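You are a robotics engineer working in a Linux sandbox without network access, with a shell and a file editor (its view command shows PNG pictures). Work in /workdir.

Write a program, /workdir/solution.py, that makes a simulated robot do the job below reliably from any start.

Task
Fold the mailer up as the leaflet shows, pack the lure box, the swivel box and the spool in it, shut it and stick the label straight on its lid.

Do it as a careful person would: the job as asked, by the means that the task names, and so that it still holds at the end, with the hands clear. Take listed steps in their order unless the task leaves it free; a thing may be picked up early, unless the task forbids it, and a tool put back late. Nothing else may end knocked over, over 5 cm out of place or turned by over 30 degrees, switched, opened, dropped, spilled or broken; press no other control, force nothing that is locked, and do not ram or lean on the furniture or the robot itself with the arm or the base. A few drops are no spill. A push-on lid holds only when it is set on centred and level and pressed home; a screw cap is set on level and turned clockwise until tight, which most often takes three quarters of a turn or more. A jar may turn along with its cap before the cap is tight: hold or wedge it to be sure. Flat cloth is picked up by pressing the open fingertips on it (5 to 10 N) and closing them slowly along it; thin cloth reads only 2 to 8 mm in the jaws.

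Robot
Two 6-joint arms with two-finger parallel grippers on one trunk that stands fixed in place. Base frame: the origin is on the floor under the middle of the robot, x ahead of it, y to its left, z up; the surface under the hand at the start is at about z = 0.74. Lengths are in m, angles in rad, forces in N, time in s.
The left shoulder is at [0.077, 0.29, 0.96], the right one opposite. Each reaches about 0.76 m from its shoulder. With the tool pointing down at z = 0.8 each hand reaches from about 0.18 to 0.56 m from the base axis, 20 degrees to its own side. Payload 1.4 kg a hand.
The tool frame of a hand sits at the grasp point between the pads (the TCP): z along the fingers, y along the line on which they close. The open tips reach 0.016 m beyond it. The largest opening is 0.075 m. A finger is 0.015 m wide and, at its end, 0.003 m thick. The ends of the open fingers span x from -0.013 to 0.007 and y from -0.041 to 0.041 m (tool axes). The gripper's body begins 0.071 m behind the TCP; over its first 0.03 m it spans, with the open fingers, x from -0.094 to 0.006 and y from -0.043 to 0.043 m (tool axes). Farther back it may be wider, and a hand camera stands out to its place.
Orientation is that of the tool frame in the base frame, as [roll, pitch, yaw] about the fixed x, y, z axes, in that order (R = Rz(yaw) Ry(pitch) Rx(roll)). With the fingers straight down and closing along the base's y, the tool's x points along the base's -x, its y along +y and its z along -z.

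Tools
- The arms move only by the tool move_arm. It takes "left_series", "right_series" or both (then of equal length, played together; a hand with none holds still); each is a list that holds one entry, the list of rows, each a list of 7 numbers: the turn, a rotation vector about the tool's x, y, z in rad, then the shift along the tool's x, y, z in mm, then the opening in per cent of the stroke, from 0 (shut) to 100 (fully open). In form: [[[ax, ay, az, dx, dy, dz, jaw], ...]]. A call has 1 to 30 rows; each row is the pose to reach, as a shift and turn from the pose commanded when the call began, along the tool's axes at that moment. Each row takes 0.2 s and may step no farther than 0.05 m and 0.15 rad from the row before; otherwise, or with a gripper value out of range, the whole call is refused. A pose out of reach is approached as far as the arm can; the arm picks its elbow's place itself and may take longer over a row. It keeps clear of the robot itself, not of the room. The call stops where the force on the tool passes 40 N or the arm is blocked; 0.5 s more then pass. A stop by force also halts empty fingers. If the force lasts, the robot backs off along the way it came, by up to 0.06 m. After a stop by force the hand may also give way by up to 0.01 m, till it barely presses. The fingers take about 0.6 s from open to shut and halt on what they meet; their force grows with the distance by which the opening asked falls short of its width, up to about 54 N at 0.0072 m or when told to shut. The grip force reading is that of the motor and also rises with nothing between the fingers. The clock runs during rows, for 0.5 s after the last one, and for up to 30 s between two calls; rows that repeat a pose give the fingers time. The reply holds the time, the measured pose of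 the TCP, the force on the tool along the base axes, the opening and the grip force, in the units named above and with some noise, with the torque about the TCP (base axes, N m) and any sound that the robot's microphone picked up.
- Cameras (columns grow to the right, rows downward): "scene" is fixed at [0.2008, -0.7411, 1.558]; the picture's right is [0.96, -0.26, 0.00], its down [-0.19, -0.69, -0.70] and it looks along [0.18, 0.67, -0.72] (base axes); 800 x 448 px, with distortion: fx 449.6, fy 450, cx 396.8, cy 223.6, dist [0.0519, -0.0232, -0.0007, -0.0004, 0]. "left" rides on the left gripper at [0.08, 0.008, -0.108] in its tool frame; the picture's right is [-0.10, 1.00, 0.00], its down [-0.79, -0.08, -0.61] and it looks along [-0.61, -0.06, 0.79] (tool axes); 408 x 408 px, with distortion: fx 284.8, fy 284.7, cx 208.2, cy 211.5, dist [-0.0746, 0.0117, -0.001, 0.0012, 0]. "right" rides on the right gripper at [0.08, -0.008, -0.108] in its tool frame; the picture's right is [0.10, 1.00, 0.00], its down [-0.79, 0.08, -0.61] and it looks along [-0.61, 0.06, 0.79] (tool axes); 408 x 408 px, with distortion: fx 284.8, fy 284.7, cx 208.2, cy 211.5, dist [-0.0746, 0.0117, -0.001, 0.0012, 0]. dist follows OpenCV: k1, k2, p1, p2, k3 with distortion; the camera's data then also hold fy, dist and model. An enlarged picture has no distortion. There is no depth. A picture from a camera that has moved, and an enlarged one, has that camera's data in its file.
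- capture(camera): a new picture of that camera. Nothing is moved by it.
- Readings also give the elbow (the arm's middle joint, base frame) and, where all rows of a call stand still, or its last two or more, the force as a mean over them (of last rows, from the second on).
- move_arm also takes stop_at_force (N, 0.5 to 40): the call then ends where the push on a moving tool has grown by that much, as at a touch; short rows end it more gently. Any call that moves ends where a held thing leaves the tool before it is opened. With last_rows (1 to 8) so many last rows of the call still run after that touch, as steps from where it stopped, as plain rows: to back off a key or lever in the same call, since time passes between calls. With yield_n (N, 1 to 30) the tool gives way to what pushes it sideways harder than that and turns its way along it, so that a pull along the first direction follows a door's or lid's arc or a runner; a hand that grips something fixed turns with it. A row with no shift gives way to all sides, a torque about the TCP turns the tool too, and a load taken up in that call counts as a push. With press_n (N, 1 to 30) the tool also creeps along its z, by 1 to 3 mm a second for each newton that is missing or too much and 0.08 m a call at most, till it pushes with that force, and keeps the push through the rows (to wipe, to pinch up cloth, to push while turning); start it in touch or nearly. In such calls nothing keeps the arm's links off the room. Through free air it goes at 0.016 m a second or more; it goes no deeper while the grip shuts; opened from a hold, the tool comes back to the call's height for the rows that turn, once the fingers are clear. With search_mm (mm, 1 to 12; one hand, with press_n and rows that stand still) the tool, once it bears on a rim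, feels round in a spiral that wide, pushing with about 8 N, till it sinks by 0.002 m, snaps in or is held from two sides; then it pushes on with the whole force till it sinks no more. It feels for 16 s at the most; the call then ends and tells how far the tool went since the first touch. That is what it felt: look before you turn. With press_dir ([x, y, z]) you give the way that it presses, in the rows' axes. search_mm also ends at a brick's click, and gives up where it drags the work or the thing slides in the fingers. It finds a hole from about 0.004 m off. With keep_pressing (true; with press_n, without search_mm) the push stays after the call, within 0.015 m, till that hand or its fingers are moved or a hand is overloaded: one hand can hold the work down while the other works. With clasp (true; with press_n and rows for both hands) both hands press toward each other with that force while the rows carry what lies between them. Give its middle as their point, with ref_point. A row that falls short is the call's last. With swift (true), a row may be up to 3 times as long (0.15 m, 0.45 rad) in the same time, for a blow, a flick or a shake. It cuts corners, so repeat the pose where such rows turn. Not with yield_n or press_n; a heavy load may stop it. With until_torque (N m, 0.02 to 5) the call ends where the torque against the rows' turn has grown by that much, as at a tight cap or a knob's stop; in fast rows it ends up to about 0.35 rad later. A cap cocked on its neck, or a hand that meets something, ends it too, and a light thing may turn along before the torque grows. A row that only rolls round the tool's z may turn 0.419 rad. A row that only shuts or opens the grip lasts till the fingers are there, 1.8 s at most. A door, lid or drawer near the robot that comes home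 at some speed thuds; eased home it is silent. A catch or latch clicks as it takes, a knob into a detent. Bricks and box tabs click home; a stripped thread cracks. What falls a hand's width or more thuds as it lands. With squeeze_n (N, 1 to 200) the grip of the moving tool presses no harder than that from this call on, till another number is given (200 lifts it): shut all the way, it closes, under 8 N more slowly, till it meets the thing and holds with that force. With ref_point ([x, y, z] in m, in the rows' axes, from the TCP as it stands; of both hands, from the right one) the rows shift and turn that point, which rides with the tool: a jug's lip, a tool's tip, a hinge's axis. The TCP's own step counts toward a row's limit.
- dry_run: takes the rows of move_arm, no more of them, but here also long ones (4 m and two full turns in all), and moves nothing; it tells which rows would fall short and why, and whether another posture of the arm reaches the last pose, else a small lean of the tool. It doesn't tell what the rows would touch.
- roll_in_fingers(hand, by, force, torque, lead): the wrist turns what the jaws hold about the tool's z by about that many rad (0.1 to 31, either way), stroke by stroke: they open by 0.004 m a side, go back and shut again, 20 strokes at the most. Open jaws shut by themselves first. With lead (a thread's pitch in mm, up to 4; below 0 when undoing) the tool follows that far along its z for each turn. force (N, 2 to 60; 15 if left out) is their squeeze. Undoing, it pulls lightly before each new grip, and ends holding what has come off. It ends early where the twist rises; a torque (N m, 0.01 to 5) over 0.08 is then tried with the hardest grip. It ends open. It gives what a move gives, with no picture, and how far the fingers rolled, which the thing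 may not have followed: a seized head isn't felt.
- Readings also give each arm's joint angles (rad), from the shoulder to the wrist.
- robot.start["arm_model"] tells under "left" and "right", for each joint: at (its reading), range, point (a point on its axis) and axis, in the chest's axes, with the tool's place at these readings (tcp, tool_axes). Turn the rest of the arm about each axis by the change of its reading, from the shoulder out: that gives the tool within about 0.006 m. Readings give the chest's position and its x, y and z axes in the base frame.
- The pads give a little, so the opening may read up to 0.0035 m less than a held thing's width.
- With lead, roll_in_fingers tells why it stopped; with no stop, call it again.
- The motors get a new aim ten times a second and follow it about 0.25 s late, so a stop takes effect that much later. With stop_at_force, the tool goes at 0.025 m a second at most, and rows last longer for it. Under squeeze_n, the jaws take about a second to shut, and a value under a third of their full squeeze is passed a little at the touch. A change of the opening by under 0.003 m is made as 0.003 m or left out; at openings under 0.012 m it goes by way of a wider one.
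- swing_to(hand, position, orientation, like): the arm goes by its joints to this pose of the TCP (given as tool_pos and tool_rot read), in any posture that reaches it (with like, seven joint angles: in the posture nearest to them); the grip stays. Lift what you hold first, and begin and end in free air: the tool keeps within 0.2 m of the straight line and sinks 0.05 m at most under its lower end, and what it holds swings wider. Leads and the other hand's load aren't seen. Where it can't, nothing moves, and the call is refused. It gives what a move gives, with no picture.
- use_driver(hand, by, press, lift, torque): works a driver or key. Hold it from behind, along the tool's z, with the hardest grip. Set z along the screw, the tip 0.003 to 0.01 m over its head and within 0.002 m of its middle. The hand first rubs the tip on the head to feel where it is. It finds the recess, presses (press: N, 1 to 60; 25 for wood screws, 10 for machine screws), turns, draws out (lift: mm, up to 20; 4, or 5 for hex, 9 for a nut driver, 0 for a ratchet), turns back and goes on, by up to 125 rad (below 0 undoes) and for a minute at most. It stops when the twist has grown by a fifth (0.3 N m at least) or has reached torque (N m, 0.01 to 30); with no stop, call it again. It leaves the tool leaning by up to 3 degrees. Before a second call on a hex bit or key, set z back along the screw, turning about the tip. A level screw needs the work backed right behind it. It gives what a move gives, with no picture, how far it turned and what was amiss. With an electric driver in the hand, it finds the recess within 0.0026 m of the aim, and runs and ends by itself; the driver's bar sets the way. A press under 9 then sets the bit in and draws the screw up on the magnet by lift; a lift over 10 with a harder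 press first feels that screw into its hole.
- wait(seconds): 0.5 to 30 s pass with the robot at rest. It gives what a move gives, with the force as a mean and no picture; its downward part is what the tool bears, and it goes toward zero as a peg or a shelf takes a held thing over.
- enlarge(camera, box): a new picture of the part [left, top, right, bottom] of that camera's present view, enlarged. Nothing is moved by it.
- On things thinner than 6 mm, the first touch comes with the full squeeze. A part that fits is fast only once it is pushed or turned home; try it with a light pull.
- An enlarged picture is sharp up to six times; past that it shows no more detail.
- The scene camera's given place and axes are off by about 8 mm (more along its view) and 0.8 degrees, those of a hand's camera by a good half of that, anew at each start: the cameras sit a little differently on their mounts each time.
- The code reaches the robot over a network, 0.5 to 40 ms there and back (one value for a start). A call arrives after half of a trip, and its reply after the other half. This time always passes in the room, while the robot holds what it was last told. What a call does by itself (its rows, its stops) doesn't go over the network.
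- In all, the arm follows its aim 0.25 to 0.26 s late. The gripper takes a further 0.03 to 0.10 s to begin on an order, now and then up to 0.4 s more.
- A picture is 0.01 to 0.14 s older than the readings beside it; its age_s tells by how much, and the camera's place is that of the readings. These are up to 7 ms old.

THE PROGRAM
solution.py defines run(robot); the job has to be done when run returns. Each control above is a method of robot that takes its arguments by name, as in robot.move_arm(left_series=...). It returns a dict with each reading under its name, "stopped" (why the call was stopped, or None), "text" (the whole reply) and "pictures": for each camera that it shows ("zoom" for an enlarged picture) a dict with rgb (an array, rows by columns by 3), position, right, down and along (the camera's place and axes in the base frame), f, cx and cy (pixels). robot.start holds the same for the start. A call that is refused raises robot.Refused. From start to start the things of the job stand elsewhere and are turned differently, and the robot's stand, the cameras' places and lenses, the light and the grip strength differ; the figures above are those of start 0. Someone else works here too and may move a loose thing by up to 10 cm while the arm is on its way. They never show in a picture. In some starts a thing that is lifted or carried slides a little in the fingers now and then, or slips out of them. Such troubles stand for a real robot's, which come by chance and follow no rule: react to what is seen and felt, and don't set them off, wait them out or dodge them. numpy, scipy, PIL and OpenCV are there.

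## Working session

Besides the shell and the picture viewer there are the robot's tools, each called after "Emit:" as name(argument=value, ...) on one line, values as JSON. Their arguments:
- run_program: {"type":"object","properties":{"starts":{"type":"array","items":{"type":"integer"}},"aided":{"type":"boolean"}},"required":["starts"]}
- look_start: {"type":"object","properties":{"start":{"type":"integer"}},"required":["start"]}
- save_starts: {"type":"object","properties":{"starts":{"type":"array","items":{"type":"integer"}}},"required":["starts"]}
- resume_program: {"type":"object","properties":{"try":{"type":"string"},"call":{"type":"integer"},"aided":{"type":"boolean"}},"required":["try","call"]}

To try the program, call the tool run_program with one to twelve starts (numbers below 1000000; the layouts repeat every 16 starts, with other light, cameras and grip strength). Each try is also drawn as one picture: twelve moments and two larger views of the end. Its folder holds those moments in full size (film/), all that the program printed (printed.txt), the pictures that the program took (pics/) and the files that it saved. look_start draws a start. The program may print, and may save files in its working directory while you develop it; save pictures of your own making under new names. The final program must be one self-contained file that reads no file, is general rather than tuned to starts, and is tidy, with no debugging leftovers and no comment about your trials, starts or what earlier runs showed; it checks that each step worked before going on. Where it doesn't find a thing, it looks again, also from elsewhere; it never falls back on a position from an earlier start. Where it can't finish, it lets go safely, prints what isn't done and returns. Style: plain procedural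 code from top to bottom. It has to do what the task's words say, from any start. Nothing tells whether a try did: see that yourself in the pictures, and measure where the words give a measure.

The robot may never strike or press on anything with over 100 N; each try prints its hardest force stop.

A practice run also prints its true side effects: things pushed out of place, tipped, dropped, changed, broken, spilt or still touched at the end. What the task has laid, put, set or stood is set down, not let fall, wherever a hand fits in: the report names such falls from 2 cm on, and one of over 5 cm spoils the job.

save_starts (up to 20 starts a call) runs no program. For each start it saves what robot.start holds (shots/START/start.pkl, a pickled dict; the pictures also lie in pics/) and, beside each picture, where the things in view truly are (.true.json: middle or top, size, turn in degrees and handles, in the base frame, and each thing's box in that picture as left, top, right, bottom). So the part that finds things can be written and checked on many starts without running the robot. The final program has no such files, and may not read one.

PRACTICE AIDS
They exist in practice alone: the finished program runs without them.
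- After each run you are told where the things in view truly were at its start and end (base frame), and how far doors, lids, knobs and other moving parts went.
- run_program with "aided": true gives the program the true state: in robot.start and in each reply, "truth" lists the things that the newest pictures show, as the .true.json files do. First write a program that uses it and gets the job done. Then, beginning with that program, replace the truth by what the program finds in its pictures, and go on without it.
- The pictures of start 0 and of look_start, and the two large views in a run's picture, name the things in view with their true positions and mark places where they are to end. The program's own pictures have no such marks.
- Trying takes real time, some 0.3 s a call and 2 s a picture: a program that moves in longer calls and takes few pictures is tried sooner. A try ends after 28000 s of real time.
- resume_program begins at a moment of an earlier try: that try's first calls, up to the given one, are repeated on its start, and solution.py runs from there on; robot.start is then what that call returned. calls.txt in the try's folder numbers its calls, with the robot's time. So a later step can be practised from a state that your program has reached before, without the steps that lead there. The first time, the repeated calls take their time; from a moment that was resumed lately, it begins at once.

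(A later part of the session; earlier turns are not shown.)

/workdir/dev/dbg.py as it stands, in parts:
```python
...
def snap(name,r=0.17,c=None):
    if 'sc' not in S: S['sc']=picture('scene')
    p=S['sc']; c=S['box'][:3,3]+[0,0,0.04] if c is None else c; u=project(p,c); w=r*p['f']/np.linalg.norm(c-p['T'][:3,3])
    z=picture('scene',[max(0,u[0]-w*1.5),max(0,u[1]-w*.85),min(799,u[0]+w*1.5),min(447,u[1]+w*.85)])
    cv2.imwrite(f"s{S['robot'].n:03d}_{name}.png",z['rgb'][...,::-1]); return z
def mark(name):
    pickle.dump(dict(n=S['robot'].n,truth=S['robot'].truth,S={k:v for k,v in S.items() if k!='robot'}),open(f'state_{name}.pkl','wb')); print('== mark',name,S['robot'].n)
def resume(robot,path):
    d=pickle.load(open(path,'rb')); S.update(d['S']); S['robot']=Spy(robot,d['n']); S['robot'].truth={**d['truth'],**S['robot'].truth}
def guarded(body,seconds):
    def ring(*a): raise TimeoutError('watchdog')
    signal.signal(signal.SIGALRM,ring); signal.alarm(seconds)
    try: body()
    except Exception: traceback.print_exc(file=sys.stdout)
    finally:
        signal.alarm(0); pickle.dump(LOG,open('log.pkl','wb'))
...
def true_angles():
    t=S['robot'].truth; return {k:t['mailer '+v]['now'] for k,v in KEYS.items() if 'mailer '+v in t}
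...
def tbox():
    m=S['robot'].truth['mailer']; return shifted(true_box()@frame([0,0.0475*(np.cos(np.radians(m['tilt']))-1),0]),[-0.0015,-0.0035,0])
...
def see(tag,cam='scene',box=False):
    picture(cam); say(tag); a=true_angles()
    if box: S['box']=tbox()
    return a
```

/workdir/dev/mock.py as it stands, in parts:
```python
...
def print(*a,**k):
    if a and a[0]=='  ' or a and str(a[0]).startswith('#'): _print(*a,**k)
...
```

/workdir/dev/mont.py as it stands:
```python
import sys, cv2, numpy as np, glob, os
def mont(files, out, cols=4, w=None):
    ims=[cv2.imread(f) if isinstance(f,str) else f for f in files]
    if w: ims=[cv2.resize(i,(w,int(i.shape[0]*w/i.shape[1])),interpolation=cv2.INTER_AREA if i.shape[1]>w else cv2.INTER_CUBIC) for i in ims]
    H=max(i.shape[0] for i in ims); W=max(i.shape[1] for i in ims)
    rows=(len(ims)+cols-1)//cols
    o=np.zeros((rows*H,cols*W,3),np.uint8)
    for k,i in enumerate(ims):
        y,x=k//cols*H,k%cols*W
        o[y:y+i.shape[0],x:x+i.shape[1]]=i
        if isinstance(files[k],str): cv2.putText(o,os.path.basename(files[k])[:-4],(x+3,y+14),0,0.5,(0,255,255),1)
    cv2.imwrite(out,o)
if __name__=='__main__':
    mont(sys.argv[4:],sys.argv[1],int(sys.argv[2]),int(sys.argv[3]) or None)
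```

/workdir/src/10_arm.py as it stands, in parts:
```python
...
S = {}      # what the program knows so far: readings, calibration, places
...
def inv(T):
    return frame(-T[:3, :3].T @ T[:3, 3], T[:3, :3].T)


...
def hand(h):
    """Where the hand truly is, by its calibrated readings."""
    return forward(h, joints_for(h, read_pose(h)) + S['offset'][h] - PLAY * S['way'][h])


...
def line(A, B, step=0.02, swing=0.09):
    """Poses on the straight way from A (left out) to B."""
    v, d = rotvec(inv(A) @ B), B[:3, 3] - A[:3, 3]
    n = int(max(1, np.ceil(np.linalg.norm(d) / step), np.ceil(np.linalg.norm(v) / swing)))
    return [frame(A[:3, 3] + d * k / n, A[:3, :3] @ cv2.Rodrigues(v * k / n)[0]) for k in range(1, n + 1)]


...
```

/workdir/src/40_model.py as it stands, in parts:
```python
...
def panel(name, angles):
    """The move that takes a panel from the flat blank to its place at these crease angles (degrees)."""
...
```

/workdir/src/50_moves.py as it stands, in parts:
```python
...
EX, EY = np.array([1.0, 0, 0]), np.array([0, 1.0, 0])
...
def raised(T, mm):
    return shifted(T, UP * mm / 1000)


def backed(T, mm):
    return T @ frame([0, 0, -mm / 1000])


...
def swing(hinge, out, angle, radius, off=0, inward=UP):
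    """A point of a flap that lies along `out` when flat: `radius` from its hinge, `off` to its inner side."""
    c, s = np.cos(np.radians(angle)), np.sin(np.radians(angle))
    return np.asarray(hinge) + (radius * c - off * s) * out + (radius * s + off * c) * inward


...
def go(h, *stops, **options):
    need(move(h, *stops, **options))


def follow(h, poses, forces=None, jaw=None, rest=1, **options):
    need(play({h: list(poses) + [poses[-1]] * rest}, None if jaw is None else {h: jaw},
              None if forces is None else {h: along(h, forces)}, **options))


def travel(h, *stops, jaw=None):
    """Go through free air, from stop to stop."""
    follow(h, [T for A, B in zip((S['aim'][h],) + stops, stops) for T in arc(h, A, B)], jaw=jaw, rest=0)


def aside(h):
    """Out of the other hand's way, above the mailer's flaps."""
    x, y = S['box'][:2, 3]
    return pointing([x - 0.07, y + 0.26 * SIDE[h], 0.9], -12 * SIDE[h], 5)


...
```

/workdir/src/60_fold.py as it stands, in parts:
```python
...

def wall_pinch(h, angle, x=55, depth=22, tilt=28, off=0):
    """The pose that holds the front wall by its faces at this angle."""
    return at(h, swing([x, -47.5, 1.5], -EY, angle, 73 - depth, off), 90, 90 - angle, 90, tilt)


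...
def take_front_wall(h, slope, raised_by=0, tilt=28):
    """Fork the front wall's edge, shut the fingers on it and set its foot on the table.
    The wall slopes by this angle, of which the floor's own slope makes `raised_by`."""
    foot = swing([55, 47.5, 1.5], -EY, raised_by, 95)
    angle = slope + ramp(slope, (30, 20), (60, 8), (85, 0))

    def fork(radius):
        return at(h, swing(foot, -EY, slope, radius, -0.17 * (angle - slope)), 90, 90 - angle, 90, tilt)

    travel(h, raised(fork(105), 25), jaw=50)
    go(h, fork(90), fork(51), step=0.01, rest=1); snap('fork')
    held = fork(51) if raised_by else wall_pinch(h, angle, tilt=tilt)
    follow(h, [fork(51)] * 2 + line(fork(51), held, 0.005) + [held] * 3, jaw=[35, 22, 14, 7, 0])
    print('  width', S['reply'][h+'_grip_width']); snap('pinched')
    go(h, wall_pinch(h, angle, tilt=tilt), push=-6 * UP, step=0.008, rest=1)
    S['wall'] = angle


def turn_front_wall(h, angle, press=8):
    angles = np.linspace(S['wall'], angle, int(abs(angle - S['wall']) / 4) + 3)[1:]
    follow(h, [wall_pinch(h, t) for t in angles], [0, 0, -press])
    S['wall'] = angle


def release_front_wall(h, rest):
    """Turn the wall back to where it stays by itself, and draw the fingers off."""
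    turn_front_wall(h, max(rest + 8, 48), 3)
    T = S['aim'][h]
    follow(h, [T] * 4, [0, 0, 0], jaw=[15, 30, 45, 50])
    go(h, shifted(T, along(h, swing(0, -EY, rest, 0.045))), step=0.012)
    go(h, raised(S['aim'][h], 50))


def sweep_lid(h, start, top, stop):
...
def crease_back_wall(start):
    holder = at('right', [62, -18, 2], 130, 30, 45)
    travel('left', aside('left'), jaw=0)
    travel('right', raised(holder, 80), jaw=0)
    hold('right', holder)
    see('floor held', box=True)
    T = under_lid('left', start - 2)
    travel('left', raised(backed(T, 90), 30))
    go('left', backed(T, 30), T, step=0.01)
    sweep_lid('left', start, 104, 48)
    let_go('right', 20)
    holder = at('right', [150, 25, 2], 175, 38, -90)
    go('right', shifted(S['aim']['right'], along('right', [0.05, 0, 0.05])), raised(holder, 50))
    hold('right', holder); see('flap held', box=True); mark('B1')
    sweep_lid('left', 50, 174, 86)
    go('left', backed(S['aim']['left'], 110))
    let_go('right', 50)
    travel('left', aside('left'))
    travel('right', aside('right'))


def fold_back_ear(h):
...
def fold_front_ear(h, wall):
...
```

```bash
cd /workdir; cat dev/dbg.py dev/e22.py dev/mk.sh; cat dev/chk.py
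```

```text
# ======================= development only
import signal, pickle, time, os, sys, json, traceback
np.set_printoptions(precision=1, suppress=True, linewidth=170)
LOG=[]
class Spy:
    def __init__(s, robot, n=0): s.r=robot; s.start=robot.start; s.Refused=robot.Refused; s.n=n; s.truth={}; s.eat(robot.start)
    def eat(s,r):
        s.fresh=set()
        for t in r.get('truth',[]): s.truth[t['name']]=t; s.fresh.add(t['name'])
    def __getattr__(s,name):
        def f(**k):
            r=getattr(s.r,name)(**k); s.n+=1; s.eat(r)
            LOG.append(dict(n=s.n,name=name,args={a:b for a,b in k.items() if 'series' not in a},r={a:b for a,b in r.items() if a!='pictures'},order={h:S['order'][h].copy() for h in HANDS},aim={h:S['aim'][h].copy() for h in HANDS},pics=r.get('pictures')))
            odd=[x for x in r['text'].split('\n') if 'reach' in x or 'sound' in x or 'heard' in x]
            if r.get('stopped') or odd: print('  !',s.n,r.get('stopped'),odd)
            return r
        return f
SHORT={'front wall':'F','back wall':'B','lid':'Lid','tuck flap':'Tuck'}
for a,b in (('left','l'),('right','r')):
    SHORT.update({a+' front ear':b+'fe',a+' back ear':b+'be',a+' outer wall':b+'O',a+' wall top':b+'T',a+' inner wall':b+'I',a+' lid wing':b+'W'})
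def true_box():
    m=S['robot'].truth['mailer']; return flat(*m['centre'][:2],np.radians(m['yaw']))
def say(tag):
    R=S['robot']; m=R.truth.get('mailer')
    s=' '.join(f"{v}{'' if 'mailer '+k in R.fresh else '~'}={R.truth['mailer '+k]['now']:.0f}" for k,v in SHORT.items() if 'mailer '+k in R.truth and abs(R.truth['mailer '+k]['now'])>0.7)
    print(f"[{R.n}] {tag}:",(f"M({m['centre'][0]*1000:.0f},{m['centre'][1]*1000:.0f},{m['centre'][2]*1000:.0f},y{m['yaw']:.0f},t{m['tilt']})" if m else ''),s)
def lag(h): 
    M=S.get('box',np.eye(4)); return (M[:3,:3].T@(hand(h)[:3,3]-S['aim'][h][:3,3])*1000).round(1)
def snap(name,r=0.17,c=None):
    if 'sc' not in S: S['sc']=picture('scene')
    p=S['sc']; c=S['box'][:3,3]+[0,0,0.04] if c is None else c; u=project(p,c); w=r*p['f']/np.linalg.norm(c-p['T'][:3,3])
    z=picture('scene',[max(0,u[0]-w*1.5),max(0,u[1]-w*.85),min(799,u[0]+w*1.5),min(447,u[1]+w*.85)])
    cv2.imwrite(f"s{S['robot'].n:03d}_{name}.png",z['rgb'][...,::-1]); return z
def mark(name):
    pickle.dump(dict(n=S['robot'].n,truth=S['robot'].truth,S={k:v for k,v in S.items() if k!='robot'}),open(f'state_{name}.pkl','wb')); print('== mark',name,S['robot'].n)
def resume(robot,path):
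    d=pickle.load(open(path,'rb')); S.update(d['S']); S['robot']=Spy(robot,d['n']); S['robot'].truth={**d['truth'],**S['robot'].truth}
def guarded(body,seconds):
    def ring(*a): raise TimeoutError('watchdog')
    signal.signal(signal.SIGALRM,ring); signal.alarm(seconds)
    try: body()
    except Exception: traceback.print_exc(file=sys.stdout)
    finally:
        signal.alarm(0); pickle.dump(LOG,open('log.pkl','wb'))
def force(h): return (S['box'][:3,:3].T@S['reply'][h+'_contact_force']).round(1)
def start_cal(robot):
    begin(Spy(robot)); M=true_box()
    play({h:arc(h,S['aim'][h],parked(h)) for h in HANDS})
    print('res',calibrate(M),len(S['fits']),S['places'])
    mark('cal')
KEYS={'front':'front wall','back':'back wall','lid':'lid','tuck':'tuck flap'}
for s_,n_ in ((-1,'left'),(1,'right')):
    KEYS.update({('front ear',s_):n_+' front ear',('back ear',s_):n_+' back ear',('outer',s_):n_+' outer wall',('top',s_):n_+' wall top',('inner',s_):n_+' inner wall',('wing',s_):n_+' lid wing'})
def true_angles():
    t=S['robot'].truth; return {k:t['mailer '+v]['now'] for k,v in KEYS.items() if 'mailer '+v in t}
def pt(name,p,a): return put(panel(name,a),np.array(p)/1000)*1000
def dry(paths):
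    ser={}
    for h,p in paths.items():
        st=TO_TIP@inv(forward(h,S['order'][h])); 
        ser[h+'_series']=[[[*map(float,rotvec(D)),*map(float,1000*D[:3,3]),float(S['jaw'][h])] for D in [st@T@inv(TO_TIP) for T in p]]]
    return S['robot'].r.dry_run(**ser)['text']
def two(p,heading,lean,side,roll,off=(0,0,0)):
    """lean toward heading, then lean by side (deg) toward heading+90"""
    R=turn(2,np.radians(heading))@turn(1,-np.radians(lean))@turn(0,np.radians(side))@turn(2,np.radians(roll))@np.diag([-1.0,1,-1])
    return S['box']@frame(np.array(p)/1000,R)@frame(-np.array(off)/1000)
def both(stops,step=0.02,rest=1,**k):
    paths={h:[] for h in stops}; cur={h:S['aim'][h] for h in stops}
    for i in range(len(next(iter(stops.values())))):
        n=max(len(line(cur[h],stops[h][i],step)) for h in stops)
        for h in stops:
            A,B=cur[h],stops[h][i]; v,d=rotvec(inv(A)@B),B[:3,3]-A[:3,3]
            paths[h]+=[frame(A[:3,3]+d*j/n,A[:3,:3]@cv2.Rodrigues(v*j/n)[0]) for j in range(1,n+1)]; cur[h]=B
    return play({h:p+p[-1:]*rest for h,p in paths.items()},**k)
def tbox():
    m=S['robot'].truth['mailer']; return shifted(true_box()@frame([0,0.0475*(np.cos(np.radians(m['tilt']))-1),0]),[-0.0015,-0.0035,0])
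def rebox(): picture('scene'); S['box']=tbox()
def see(tag,cam='scene',box=False):
    picture(cam); say(tag); a=true_angles()
    if box: S['box']=tbox()
    return a
def stage1():
    tip_up_front(); a=see('V alone',box=True).get('back',0); need(a>10); mark('V')
    take_front_wall('left',a,a,38); turn_front_wall('left',76); see('bent','left'); snap('bent')
    release_front_wall('left',32); see('let go','left',True); mark('P')
    crease_back_wall(a); see('back free',box=True); snap('back'); mark('B')
def run(robot):
    def body():
        resume(robot,'/workdir/runs/026_start0/state_std.pkl'); rebox()
        for h in HANDS: travel(h,aside(h))
        stage1()
    guarded(body,700)
#!/bin/bash
cd /workdir; cat src/[1-8]*.py dev/dbg.py "$@" > solution.py; python3 -m pyflakes solution.py 2>/dev/null | grep -v "imported but\|redefinition" ; python3 -c "import ast;ast.parse(open('solution.py').read())"; date
# offline clearance tool: exec after src files
import glob
for f_ in sorted(glob.glob('/workdir/src/[1-8]*.py')): exec(open(f_).read())
exec(open('/workdir/dev/dbg.py').read())
from scipy.spatial import ConvexHull
S['offset']={h:np.zeros(6) for h in HANDS}
S['box']=flat(0.42,0.02,-np.pi/2)
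def rect(x0,x1,y0,y1): return [(x0,y0),(x1,y0),(x1,y1),(x0,y1)]
POLY={'floor':rect(-93.2,93.2,-47.5,47.5),'front':rect(-89.8,89.8,-120.5,-47.5),'back':rect(-89.8,89.8,47.5,120.5),'lid':rect(-82,82,120.5,212.4),
 'tuck':[(-77.4,212.4),(77.4,212.4),(77.4,262),(60,280),(-60,280),(-77.4,262)]}
ear=[(89.8,51),(133.2,53),(133.2,102.5),(108.6,117.3),(89.8,118.7)]
for s in (-1,1):
    for n,p in (('back ear',ear),('front ear',[(x,-y) for x,y in ear]),('outer',rect(93.2,166.4,-49,49)),('top',rect(166.4,173.1,-44.7,44.7)),('inner',[(173.1,-44.7),(244.2,-41.7),(244.2,41.7),(173.1,44.7)]),
      ('wing',[(82,122),(92.1,124.6),(113.9,133.3),(138.2,153.7),(146,163),(146,183.5),(82,206.3)])): POLY[(n,s)]=[(s*x,y) for x,y in p]
def _pts(p):
    p=np.array(p,float); e=[a+(b-a)*t for a,b in zip(p,np.roll(p,-1,0)) for t in np.arange(0,1,2/np.linalg.norm(b-a))]
    g=np.mgrid[p[:,0].min():p[:,0].max():4,p[:,1].min():p[:,1].max():4].reshape(2,-1).T; E=ConvexHull(p).equations
    return np.c_[(q:=np.vstack([e,g[(g@E[:,:2].T+E[:,2]).max(1)<0]])),np.full(len(q),1.5)]/1000
PTS={k:_pts(p) for k,p in POLY.items()}
def box_(x0,x1,y0,y1,z0,z1): return [(x,y,z) for x in(x0,x1) for y in(y0,y1) for z in(z0,z1)]
def parts(jaw):
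    w=jaw*.375; P={}
    for s in(-1,1):
        P['f%+d'%s]=[(x,s*(w+t),z) for z,x0,th in((0,-6,2.5),(-29,-39,6.5)) for x in(x0,6) for t in(0,th)]
        P['F%+d'%s]=[(x,s*(w+t),z) for z,x0,th in((-29,-39,6.5),(-76,-94,22),(-87,-94,22)) for x in(x0,6) for t in(0,th)]
    P['body']=box_(-96,7,-44,44,-126,-87); P['motor']=box_(-80,-8,-36,36,-215,-126); P['cam']=box_(58,103,-25,25,-150,-112); P['brk']=box_(0,70,-18,18,-145,-122)
    return {k:np.array(v)/1000 for k,v in P.items()}
_E={}
def eqs(jaw):
    j=round(jaw)
    if j not in _E: _E[j]={k:(v,np.unique(ConvexHull(v).equations.round(6),axis=0)) for k,v in parts(j).items()}
    return _E[j]
def nm(k): return k if isinstance(k,str) else k[0].replace(' ','_')+'%+d'%k[1]
def gaps(T,jaw,ang,lim=8,M=None):
    M=S['box'] if M is None else M; out={}
    for k,p in PTS.items():
        q=put(inv(T)@M@panel(k,ang),p)
        d={n:(q@E[:,:3].T+E[:,3]).max(1).min()*1000-1.5 for n,(v,E) in eqs(jaw).items()}; n=min(d,key=d.get)
        if d[n]<lim: out[nm(k)]=f'{n}:{d[n]:.0f}'
    return out
def check(h,T,jaw,ang,tag='',lim=8,other=None,M=None):
    q=joints_for(h,T); m=np.minimum(q-LIMITS[:,0],LIMITS[:,1]-q); V={k:put(T,v[0]) for k,v in eqs(jaw).items()}
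    hi=np.vstack([v for k,v in V.items() if k[0]!='f']); al=np.vstack(list(V.values())); mid=al[np.abs(al[:,1])<0.42]
    s=f'{tag} {h[0]} room {np.degrees(m.min()):.0f}(j{m.argmin()+1}) z{(hi[:,2].min()-TABLE)*1000:.0f} x{mid[:,0].min()*1000 if len(mid) else 999:.0f}'
    if other is not None: s+=' apart %.0f'%(apart_(h,T,other)*1000)
    print(s,' '.join(f'{k}={v}' for k,v in gaps(T,jaw,ang,lim,M).items()))
SPH=[(np.array(w),g) for w,g in [([[0.0, -50.1, 16.1, 22.0, 170.0], [0.0, 133.2, -31.2, 81.8, 50.0], [0.0, 190.4, 41.4, 82.9, 15.9], [0.0, 258.8, 2.4, 58.9, 42.9], [1.0, -4.2, -8.6, -6.3, 42.4], [1.0, 40.1, 1.8, 14.1, 40.9], [1.0, 78.9, -1.2, 81.2, 27.9], [2.0, -8.4, -21.7, 47.3, 12.9], [2.0, 31.7, 73.7, 2.8, 0.4], [3.0, -41.0, 55.4, -95.4, 10.8], [3.0, -72.7, -19.3, -87.5, 31.6], [3.0, 81.8, 24.9, -141.5, 26.2], [3.0, -82.6, 35.4, -107.2, 17.3], [3.0, -19.2, 3.3, -75.7, 31.9], [3.0, -13.0, -25.6, -14.3, 30.2]], 0.04454690396200822), ([[0.0, -38.1, 11.2, 23.7, 163.2], [0.0, 145.5, -34.3, 82.8, 44.5], [0.0, 186.5, 29.8, 85.6, 21.7], [0.0, 246.1, -18.2, 54.4, 35.5], [1.0, 36.1, 14.9, 2.6, 29.0], [1.0, 109.6, -17.3, -6.0, 13.2], [1.0, 36.4, -5.3, 37.4, 35.3], [2.0, 3.9, -1.9, 78.2, 29.3], [2.0, 38.6, 64.6, 15.5, -4.7], [3.0, -83.3, 35.0, -106.8, 17.4], [3.0, -80.5, -17.5, -93.3, 23.5], [3.0, 94.3, 20.0, -143.2, 20.7], [3.0, -47.2, -14.7, -64.4, 33.9], [3.0, -23.2, 14.2, -87.7, 29.8], [3.0, 11.8, -27.2, -1.9, 23.6]], 0.04193580981540673)]]
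def links(h,T):
    q=joints_for(h,T); s=SIDE[h]; R=turn(2,-s*q[0]); p=np.array([0.06,0.3*s,0.96])+R@[0.02,0,0]; out=[]
    for a,l in ((q[1],[0,0,0.264]),(q[2]-np.pi/2,[0.245,0,0.06]),(q[3],[0.074,0,0])):
        R=R@turn(1,a); out.append(frame(p,R)); p=p+R@l
    return np.array(out[1:]+[frame(p,R@turn(2,s*(q[4]-np.pi/2))),T])
def apart_(h,A,B,why=False):
    La,Lb=links(h,A),links(OTHER[h],B); r=[]
    for w,g in SPH:
        own=w[:,0].astype(int); f=lambda L:np.einsum('kij,kj->ki',L[own,:3,:3],w[:,1:4]/1000)+L[own,:3,3]
        d=np.linalg.norm(f(La)[:,None]-f(Lb)[None],axis=2)-(w[:,4,None]+w[:,4])/1000+g*((own[:,None]==3)&(own==3)); r.append((d.min(),np.unravel_index(d.argmin(),d.shape)))
    return [(round(d*1000),int(i),int(j)) for d,(i,j) in r] if why else min(d for d,_ in r)
def ordered(h,T,F):
    q=joints_for(h,T); return forward(h,q+sag(h,q,np.array(F,float)))
PLACES=((0.41,0.05),(0.46,-0.03),(0.46,0.06))
def search(h,tips,states,others=(),jaw=0,ignore=(),heads=range(0,360,15),leans=(0,10,20,30,40,50,58),rolls=range(-180,180,30),top=6,push=18):
    """states: list of (angles, move of the blank); others: poses of other hand in mailer frame"""
    out=[]; B=S['box']; S['box']=np.eye(4); Ms=[flat(x,y,-np.pi/2) for x,y in PLACES]
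    V0=np.vstack([v[0] for k,v in eqs(jaw).items() if k[0]!='f'])
    for p in tips:
      for hd in heads:
        for lean in leans:
          for roll in rolls:
            T=at(h,p,hd,lean,roll); V=put(T,V0)
            if V[:,2].min()<0.012 or put(Ms[0],V)[:,0].min()<0.19: continue
            r=np.degrees(min(room(h,M@T) for M in Ms))
            if r<8: continue
            a=min([apart_(h,ordered(h,M@T,[0,0,-push]),M@O)*1000 for O in others for M in Ms]+[99])
            if a<-5: continue
            g=min([float(v.split(':')[1]) for ang,M in states for k,v in gaps(T,jaw,ang,20,M).items() if k not in ignore]+[20])
            out.append((min(g,r*0.8,a),g,round(r),round(a),tuple(p),hd,lean,roll))
    S['box']=B
    for o in sorted(out,reverse=True)[:top]: print('  score %.0f gap %.0f room %d apart %d'%o[:4],*o[4:])
def trace(h,steps,other=None,ignore=(),lim=8,places=None):
    """steps() -> list of (tag,T,jaw,angles); other() -> pose"""
    rows={}
    for i,(x,y) in enumerate(places or PLACES):
        S['box']=flat(x,y,-np.pi/2)
        for tag,T,jaw,ang in steps():
            q=joints_for(h,T); m=np.degrees(np.minimum(q-LIMITS[:,0],LIMITS[:,1]-q)); r=rows.setdefault(tag,dict(room=(99,0),apart=99,x=999))
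            r['room']=min(r['room'],(round(m.min()),int(m.argmin())+1)); V={k:put(T,v[0]) for k,v in eqs(jaw).items()}; r['x']=min(r['x'],round(np.vstack(list(V.values()))[:,0].min()*1000))
            if other: r['apart']=min(r['apart'],round(1000*apart_(h,T,other())))
            if i==0:
                r['z']=round((np.vstack([v for k,v in V.items() if k[0]!='f'])[:,2].min()-TABLE)*1000); r['g']=' '.join(f'{k}={v}' for k,v in gaps(T,jaw,ang,lim).items() if not k.startswith(tuple(ignore) or '#')); r['q']=np.degrees(q).round().astype(int)
                if other:
                    O=other(); P=np.vstack([a+(b-a)*t for v,_ in eqs(0).values() for a in v for b in v for t in (0,.25,.5)]); P=put(inv(T)@O,P)
                    d=min((P@E[:,:3].T+E[:,3]).max(1).min() for _,E in eqs(jaw).values())*1000
                    if d<25: r['g']+=' HAND:%.0f'%d
    for tag,r in rows.items(): print(f"{tag} room{r['room']} ap{r['apart']} x{r['x']} z{r['z']} q{r['q'][3:]} {r['g']}")
PLACES=((0.40,0.04),(0.45,0.04),(0.43,0.0))
```

View /workdir/v/leaf.png

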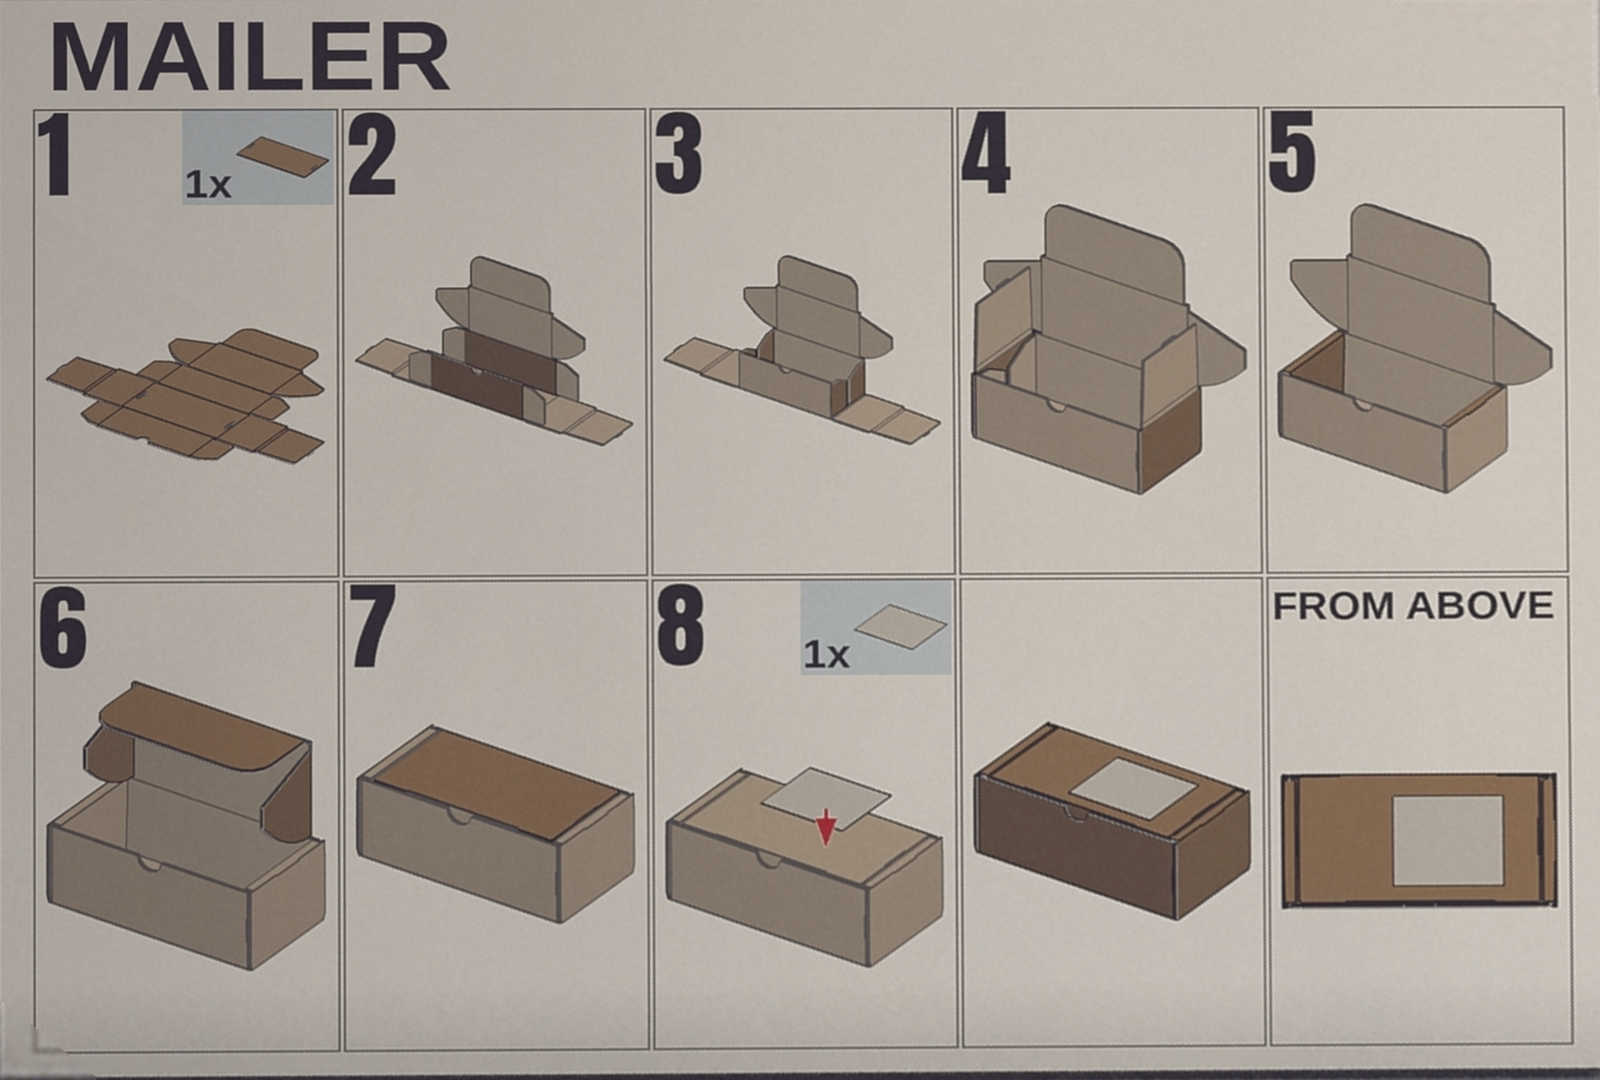

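```bash
cd /workdir; ls runs/034_start0 runs/034_start0/film; cat runs/034_start0/printed.txt; cat src/20_cam.py src/30_blank.py
```

```text
runs/034_start0:
calls.txt
film
film.png
log.pkl
pics
printed.txt
s081_fork.png
s083_pinched.png
s087_bent.png
s102_lid.png
s113_lid.png
solution.py
state_B1.pkl
state_P.pkl
state_V.pkl

runs/034_start0/film:
00_86s.png
01_86s.png
02_104s.png
03_115s.png
04_122s.png
05_136s.png
06_145s.png
07_160s.png
08_179s.png
09_191s.png
10_205s.png
11_219s.png
  bears [1.7 3.7 0.6] [3.7 0.  0.8]
  top [-1.1 13.6 -6.4]
[56] V: M(440,4,743,y-90,t2) B=2
  bears [1.6 5.7 1.1] [5.7 0.  0.7]
  top [-1.7  7.4 -6.5]
[64] V: M(472,5,786,y-90,t69) F=6 B=69 rO=2
  bears [-1.3 13.8  3. ] [13.8  0.   1. ]
  top [-4.7  7.5 -9.7]
[72] V: M(475,5,787,y-90,t73) F=4 B=73 lO~=1 rO=3
[77] V alone: M(448,5,766,y-90,t30) F=1 B=30 lO=1 rO=1
== mark V 77
  width 0.0067
[86] bent: M(472,-3,741,y-89,t0) F=56 B=27
[92] let go: M(470,3,764,y-90,t27) F=24 B~=27
== mark P 92
[97] floor held: M(469,6,741,y-89,t0) F=24 B=27
[101] lid top: M(471,5,741,y-90,t0) F=24 B=99 Lid=7
[109] flap held: M(471,4,742,y-91,t0) F~=24 B~=48 Lid=1
== mark B1 109
[112] lid top: M(471,4,741,y-91,t0) F=16 B~=48 Lid=53 Tuck=1 rbe=-7
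  ! 115 None ['left hand out of reach, approached as far as the arm can: row 6 (row 6: joint 4 at its end (1 is at the shoulder); short by 0.009 m and 0.017 rad)']
Traceback (most recent call last):
  File "solution.py", line 834, in guarded
    try: body()
         ~~~~^^
  File "solution.py", line 884, in body
    stage1()
    ~~~~~~^^
  File "solution.py", line 879, in stage1
    crease_back_wall(a); see('back free',box=True); snap('back'); mark('B')
    ~~~~~~~~~~~~~~~~^^^
  File "solution.py", line 744, in crease_back_wall
    go('left', backed(S['aim']['left'], 110))
    ~~^^^^^^^^^^^^^^^^^^^^^^^^^^^^^^^^^^^^^^^
  File "solution.py", line 583, in go
    need(move(h, *stops, **options))
    ~~~~^^^^^^^^^^^^^^^^^^^^^^^^^^^^
  File "solution.py", line 579, in need
    raise Failed(what)
<run_path>.Failed: a move was cut short

# ---------------------------------------------------------------- cameras

def nominal_mount(s):
    along = unit([-0.6086, -0.0602 * s, 0.7912])
    right = unit(np.cross([-0.7875, -0.0775 * s, -0.6114], along))
    return frame([0.08, 0.0078 * s, -0.1238], np.c_[right, np.cross(along, right), along])


MOUNT = {h: nominal_mount(SIDE[h]) for h in HANDS}
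TIP_MARKS = np.array([[0.0064, -0.039, -0.0032], [0.0064, 0.039, -0.0032]])     # open fingertips, as pictured


def place_camera(pic):
    """Give the picture its camera's calibrated pose."""
    h = pic['camera']
    if h == 'scene':
        pic['T'] = pic['given'] @ S['scene']
    else:
        pic['hand'] = forward(h, pic['q'] + S['offset'][h])
        pic['T'] = pic['hand'] @ S['mount'][h]
    return pic


def picture(camera, box=None):
    if box is None:
        pic = S['robot'].capture(camera=camera)['pictures'][camera]
    else:
        pic = S['robot'].enlarge(camera=camera, box=[int(b) for b in box])['pictures']['zoom']
    axes = Rot.from_matrix(np.c_[pic['right'], pic['down'], pic['along']]).as_matrix()
    pic = dict(pic, camera=camera, given=frame(pic['position'], axes))
    if camera != 'scene':
        pic['q'] = joints_for(camera, pic['given'] @ inv(MOUNT[camera])) - PLAY * S['way'][camera]
    return place_camera(pic)


def project(pic, X, T=None):
    T = pic['T'] if T is None else T
    d = (np.asarray(X) - T[:3, 3]) @ T[:3, :3]
    depth = np.maximum(d[..., 2], 1e-3)
    x, y = d[..., 0] / depth, d[..., 1] / depth
    if 'dist' in pic:
        k1, k2, p1, p2 = pic['dist'][:4]
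        r2 = np.minimum(x * x + y * y, 1.5)
        f = 1 + k1 * r2 + k2 * r2 * r2
        x, y = x * f + 2 * p1 * x * y + p2 * (r2 + 2 * x * x), y * f + p1 * (r2 + 2 * y * y) + 2 * p2 * x * y
    return np.stack([pic['cx'] + pic['f'] * x, pic['cy'] + pic.get('fy', pic['f']) * y], -1)


def in_view(pic, uv, border=3):
    rows, cols = pic['rgb'].shape[:2]
    return (uv.min(-1) > border) & (uv[..., 0] < cols - 1 - border) & (uv[..., 1] < rows - 1 - border)


def sample(image, uv):
    uv = np.clip(uv, -9, 9999).astype(np.float32)
    if uv.ndim == 2:
        return sample(image, uv[None])[0]
    return cv2.remap(image, uv[..., 0], uv[..., 1], cv2.INTER_LINEAR, borderMode=cv2.BORDER_REPLICATE)


def find_steps(image, uv, normal, reach):
    """Along each normal, where the image drops most: the places and the drops."""
    s = np.arange(-reach - 1, reach + 1.1, 0.5)
    profile = sample(image, uv[:, None] + s[None, :, None] * normal[:, None])
    drop = profile[:, :-2] - profile[:, 2:]
    i, k = np.arange(len(uv)), drop[:, 1:-1].argmax(1) + 1
    a, b, c = drop[i, k - 1], drop[i, k], drop[i, k + 1]
    d = s[k + 1] + np.clip(0.25 * (a - c) / np.minimum(a - 2 * b + c, -1e-3), -0.5, 0.5)
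    return uv + d[:, None] * normal, np.where((b >= a) & (b >= c), b, 0)


def normals(pic, X, along, outward, T=None):
    """Pixels of edge points and the unit normals there, pointing outward."""
    uv = project(pic, X, T)
    t = project(pic, X + 0.001 * along, T) - uv
    n = np.c_[t[:, 1], -t[:, 0]] / (np.linalg.norm(t, axis=1)[:, None] + 1e-9)
    return uv, n * np.where(np.sum(n * (project(pic, X + 0.001 * outward, T) - uv), 1) < 0, -1, 1)[:, None]


def edge_points(polygon, step, trim=0.002):
    """Points along an anticlockwise polygon at z = 0, with the edges' directions and outward normals."""
    P, D = [], []
    for a, b in zip(polygon, np.roll(polygon, -1, 0)):
        length = np.linalg.norm(b - a)
        if length > 2 * trim + 0.001:
            n = max(1, int((length - 2 * trim) / step))
            P += [a + (b - a) * (trim + (k + 0.5) / n * (length - 2 * trim)) / length for k in range(n)]
            D += [(b - a) / length] * n
    P, D = np.pad(P, ((0, 0), (0, 1))), np.pad(D, ((0, 0), (0, 1)))
    return P, D, np.cross(D, UP)


# ---------------------------------------------------------------- the flat blank, and calibration on it
# The mailer's frame: origin on the table under the middle of its floor, x to its right, y toward its lid.

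CARD = 0.003
HALF_OUTLINE = [
    (0, -109.6), (5.5, -111), (9.6, -115), (11.1, -120.5), (90.3, -120.5), (90.3, -118.7), (108.6, -117.3),
    (133.2, -102.5), (133.2, -55), (129.3, -51), (100, -49), (166.9, -49), (166.9, -44.7), (244.2, -41.7),
    (244.2, -10.5), (247, -8), (247, 8), (244.2, 10.5), (244.2, 41.7), (166.9, 44.7), (166.9, 49), (100, 49),
    (129.3, 51), (133.2, 55), (133.2, 102.5), (108.6, 117.3), (90.3, 118.7), (92.1, 124.6), (102.9, 127.8),
    (113.9, 133.3), (123.4, 139.9), (138.2, 153.7), (146, 163), (146, 183.5), (82.6, 206.3), (82.6, 213.3),
    (77.4, 213.3), (77.4, 258.5), (76.2, 265.3), (72, 272.7), (64, 278.4), (55.7, 280)]
OUTLINE = np.array(HALF_OUTLINE + [(-x, y) for x, y in HALF_OUTLINE[:0:-1]]) / 1000


def blank_edges():
    P, D, N = edge_points(OUTLINE, 0.006)
    slit = (np.abs(P[:, 0]) < 0.137) & (np.abs(np.abs(P[:, 1]) - 0.05) < 0.004) | (
        np.abs(P[:, 0]) < 0.1) & (np.abs(P[:, 1] - 0.122) < 0.006)
    return P[~slit] + [0, 0, CARD], D[~slit], N[~slit]


BLANK_EDGES = blank_edges()


def tan_of(pic):
    """An image that is high on card and low on the grey table."""
    rgb = pic['rgb'].astype(np.float32)
    return cv2.GaussianBlur(rgb[..., 0] - rgb[..., 2], (0, 0), 0.7)


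def fit_blank(pic, M, reaches=(24, 16, 10, 5, 3)):
    """Fit the outline of the blank, guessed at M, in one picture, with the camera free to move.
    Returns the blank's pose as that camera's given pose sees it, and the matched edge points."""
    P, D, N = BLANK_EDGES
    tan, grey = tan_of(pic), pic['rgb'].astype(np.float32).mean(2)
    C = inv(M) @ pic['T']
    for reach in reaches:
        uv, n = normals(pic, P, D, N, C)
        e, drop = find_steps(tan, uv, n, reach)
        ok = in_view(pic, e) & (drop > 5) & (sample(grey, e + 5 * n) > 0.4 * sample(grey, e - 4 * n))
        if ok.sum() < 50:
            return None
        fit = least_squares(lambda v: np.r_[np.sum((project(pic, P[ok], C @ small(v)) - e[ok]) * n[ok], 1), 20 * v],
                            np.zeros(6), loss='cauchy', f_scale=max(0.4, reach / 8), x_scale=[0.01] * 3 + [0.003] * 3,
                            max_nfev=12)
        C = C @ small(fit.x)
    good = np.flatnonzero(ok)[np.abs(fit.fun[:-6]) < 0.8]
    if len(good) < max(60, 0.7 * ok.sum()):
        return None
    return dict(pic=pic, C=C, P=P[good], e=e[good], n=n[good])


def view_pose(h, target, heading, lean, roll, distance):
    """The hand's pose at which the target shows just above the fingertips."""
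    T = pointing([0, 0, 0], heading, lean, roll)
    C = T @ MOUNT[h]
    return shifted(T, target - put(C, distance * unit([0, -0.1, 1])))


def clear_way(h, path, floor):
    hull = np.vstack([put(T, HULL) for T in path])
    return hull[:, 2].min() > floor and hull[:, 0].max() < 0.62 and min(room(h, T) for T in path) > 0.1


def calibration_views(h, M, count):
    """Views of the blank in arm postures that differ as much as they can."""
    target = put(M, [0, 0.04, 0])
    views = [view_pose(h, target, -SIDE[h] * heading, lean, roll, distance)
             for heading in (-20, 20, 60, 100, 140) for lean in (0, 20, 40) for roll in (-120, -80, -40, 0, 40, 80, 120)
             for distance in (0.29, 0.36)]
    views = [T for T in views if clear_way(h, [T], 0.835) and (T @ MOUNT[h])[2, 2] < -0.6
             and put(T, HULL)[:, 0].min() > 0.2 and SIDE[h] * T[1, 3] > -0.17]
    Q = np.array([joints_for(h, T) for T in views]) * [2, 1.5, 1.5, 1.5, 1.5, 0.6]
    chosen = [int(np.argmin(np.linalg.norm(Q - Q.mean(0), axis=1)))]
    while len(chosen) < min(count, len(views)):
        chosen.append(int(np.argmax(np.linalg.norm(Q[:, None] - Q[chosen], axis=2).min(1))))
    return [views[i] for i in chosen[:1] + sorted(chosen[1:], key=lambda i: Q[i, 5])]


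def find_fingertips(pics):
    """The two open fingertips: what stays dark in all of a hand camera's pictures."""
    still = np.percentile([p['rgb'][..., 0] for p in pics], 80, axis=0).astype(np.float32)
    tips = []
    for left in (90, 248):
        patch = cv2.resize(still[140:220, left:left + 80], None, fx=5, fy=5, interpolation=cv2.INTER_CUBIC)
        dark = (patch < np.percentile(patch, [3, 60]).mean()).astype(np.uint8)
        _, labels, stats, _ = cv2.connectedComponentsWithStats(dark)
        v, u = np.nonzero(labels == 1 + stats[1:, 4].argmax())
        end = v < v.min() + 20
        tips.append([(u[end].mean() - 2) / 5 + left, (v[end].mean() - 2) / 5 + 140])
    return np.array(tips)


def solve_calibration():
    """Joint offsets, camera mounts and the blank's places that best explain all the outline fits."""
    fits, places = S['fits'], S['places']
    aims = {h: joints_for(h, S['aim'][h]) - S['offset'][h] for h in HANDS}
    spread = np.r_[np.tile([0.04] * 6 + [0.008] * 3 + [0.005] * 3, 2), [0.014] * 3 + [0.008, 0.008, 0.015]]

    def unpack(v):
        for k, h in enumerate(HANDS):
            S['offset'][h], S['mount'][h] = v[12 * k:12 * k + 6], MOUNT[h] @ small(v[12 * k + 6:12 * k + 12])
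        S['scene'] = small(v[24:30])
        return [flat(*p) for p in v[30:].reshape(-1, 3)]

    def errors(v):
        blanks, out = unpack(v), [v[:30] / spread]
        for f in fits:
            C = inv(blanks[f['place']]) @ place_camera(f['pic'])['T']
            out.append(0.35 * np.sum((project(f['pic'], f['P'][::3], C) - f['e'][::3]) * f['n'][::3], 1))
        for h, (pic, tips) in S['tips'].items():
            out.append(2 * (project(pic, TIP_MARKS, S['mount'][h]) - tips).ravel())
        return np.concatenate(out)

    fit = least_squares(errors, np.r_[S.get('solved', np.zeros(30)), np.ravel(places)], loss='soft_l1',
                        x_scale=0.01, max_nfev=12)
    S['solved'], S['places'] = fit.x[:30], fit.x[30:].reshape(-1, 3).tolist()
    S['box'] = unpack(fit.x)[-1]
    for h in HANDS:
        S['aim'][h] = forward(h, aims[h] + S['offset'][h])
    return np.median(np.abs(fit.fun)) / 0.35


def calibrate(M):
    S.update(fits=[], tips={}, places=[[M[0, 3], M[1, 3], yaw_of(M)]])
    for h in HANDS:
        pics = []
        for T in calibration_views(h, M, 8):
            path = arc(h, S['aim'][h], T)
            if clear_way(h, path, 0.825) and play({h: path + [T]}):
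                pics.append(picture(h))
                fit = fit_blank(pics[-1], M)
                if fit:
                    S['fits'].append(dict(fit, place=0))
        S['tips'][h] = (pics[0], find_fingertips(pics))
        play({h: arc(h, S['aim'][h], parked(h))})
    fit = fit_blank(picture('scene'), M, (12, 8, 4, 2))
    if fit:
        S['fits'].append(dict(fit, place=0))
    return solve_calibration()
```

```bash
cd /workdir; python3 dev/mont.py v/m.png 2 700 runs/034_start0/s083_pinched.png runs/034_start0/s087_bent.png runs/034_start0/s102_lid.png runs/034_start0/s113_lid.png; cat runs/034_start0/calls.txt | tail -8
```

```text
109 204.7 s capture
110 211.3 s move_arm
111 212.4 s move_arm
112 212.4 s capture
113 212.5 s enlarge
114 216.8 s move_arm
115 218.7 s move_arm
116 219.4 s swing_to
```

View /workdir/v/m.png

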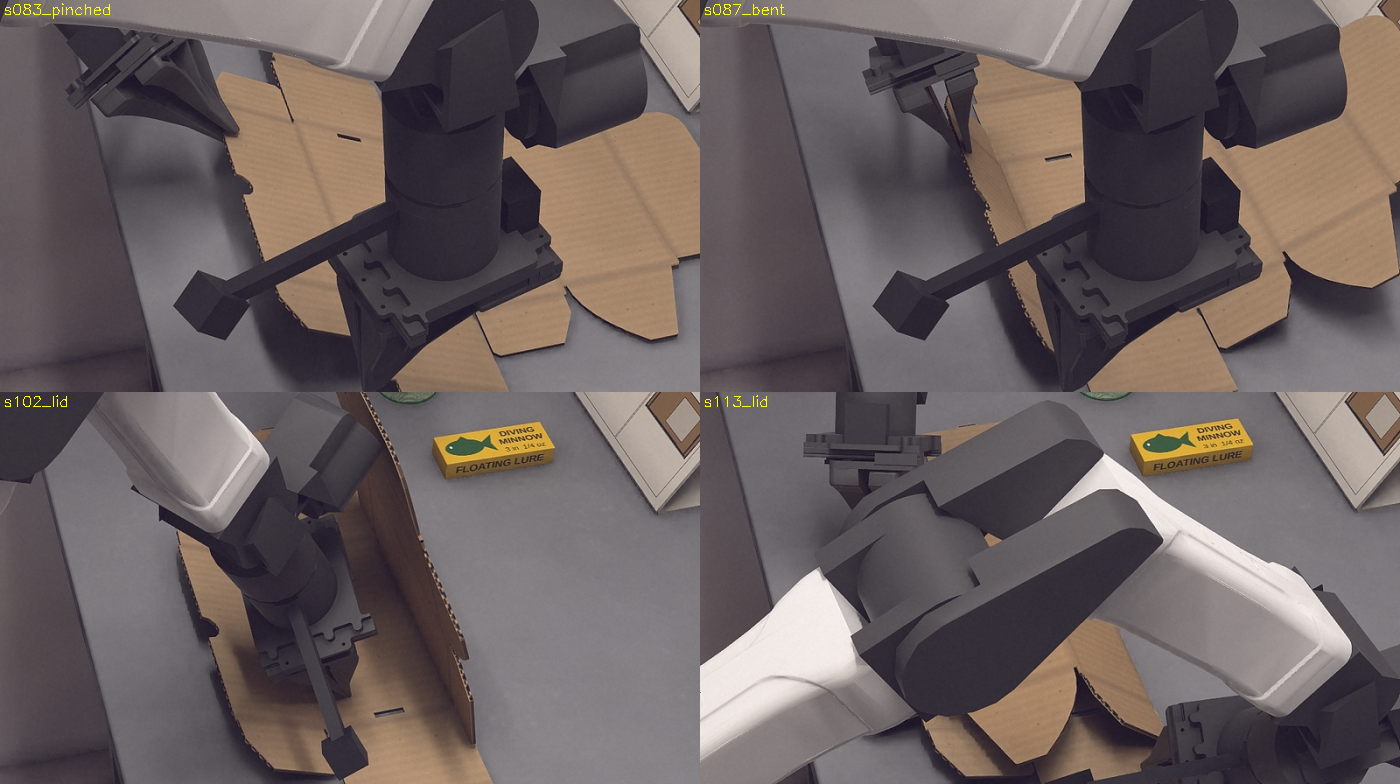

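```bash
cd /workdir; python3 - <<'E'
import re
p='src/60_fold.py'; s=open(p).read()
s=s.replace("def wall_pinch(h, angle, x=55, depth=22, tilt=28, off=0):","def wall_pinch(h, angle, x=55, depth=32, tilt=28, off=0):")
old=s[s.index("    travel(h, raised(fork(105), 25), jaw=50)"):s.index("    print('  width'")]
new='''    travel(h, raised(fork(105), 25), jaw=45)
    go(h, fork(90), fork(40), step=0.01, rest=2); snap('fork')
    held = fork(40) if raised_by else wall_pinch(h, angle, tilt=tilt)
    follow(h, line(fork(40), held, 0.005) + [held] * 4, jaw=[30, 20, 0])
'''
s=s.replace(old,new)
s=s.replace("follow(h, [T] * 4, [0, 0, 0], jaw=[15, 30, 45, 50])","follow(h, [T] * 4, [0, 0, 0], jaw=[20, 35, 45])")
s=s.replace("swing(0, -EY, rest, 0.045))), step=0.012)","swing(0, -EY, rest, 0.055))), step=0.012)")
s=s.replace("sweep_lid('left', 50, 174, 86)\n    go('left', backed(S['aim']['left'], 110))","sweep_lid('left', 50, 156, 92)\n    go('left', backed(S['aim']['left'], 50), raised(backed(S['aim']['left'], 80), 30))")
open(p,'w').write(s)
E
cat >> dev/dbg.py <<'E'
def rel(h,name):
    T=inv(tbox()@panel(name,true_angles()))@hand(h); print('   tip',h[0],'on',name,T[:3,3]*1000,'z',T[:3,2].round(2)*100,'w',S['reply'][h+'_grip_width'])
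E
cat > dev/e23.py <<'E'
def run(robot):
    def body():
        resume(robot,'/workdir/runs/034_start0/state_V.pkl'); a=see('V',box=True)['back']
        take_front_wall('left',a,a,38); see('set','left'); rel('left','front'); turn_front_wall('left',84); see('bent','left'); rel('left','front'); snap('bent')
        release_front_wall('left',36); see('let go','left',True); mark('P')
        crease_back_wall(a); a=see('back free',box=True); snap('back'); mark('B')
        take_front_wall('left',a['front']); see('set','left'); rel('left','front'); turn_front_wall('left',55); see('55',box=True); mark('H')
        fold_back_ear('right'); see('bear done'); travel('right',aside('right')); turn_front_wall('left',82); see('82',box=True); mark('E1')
        fold_front_ear('right',82); see('fear done'); travel('right',aside('right')); see('ears',box=True); snap('ears'); mark('E2')
    guarded(body,700)
E
dev/mk.sh dev/e23.py
```

```text
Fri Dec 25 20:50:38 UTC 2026
```

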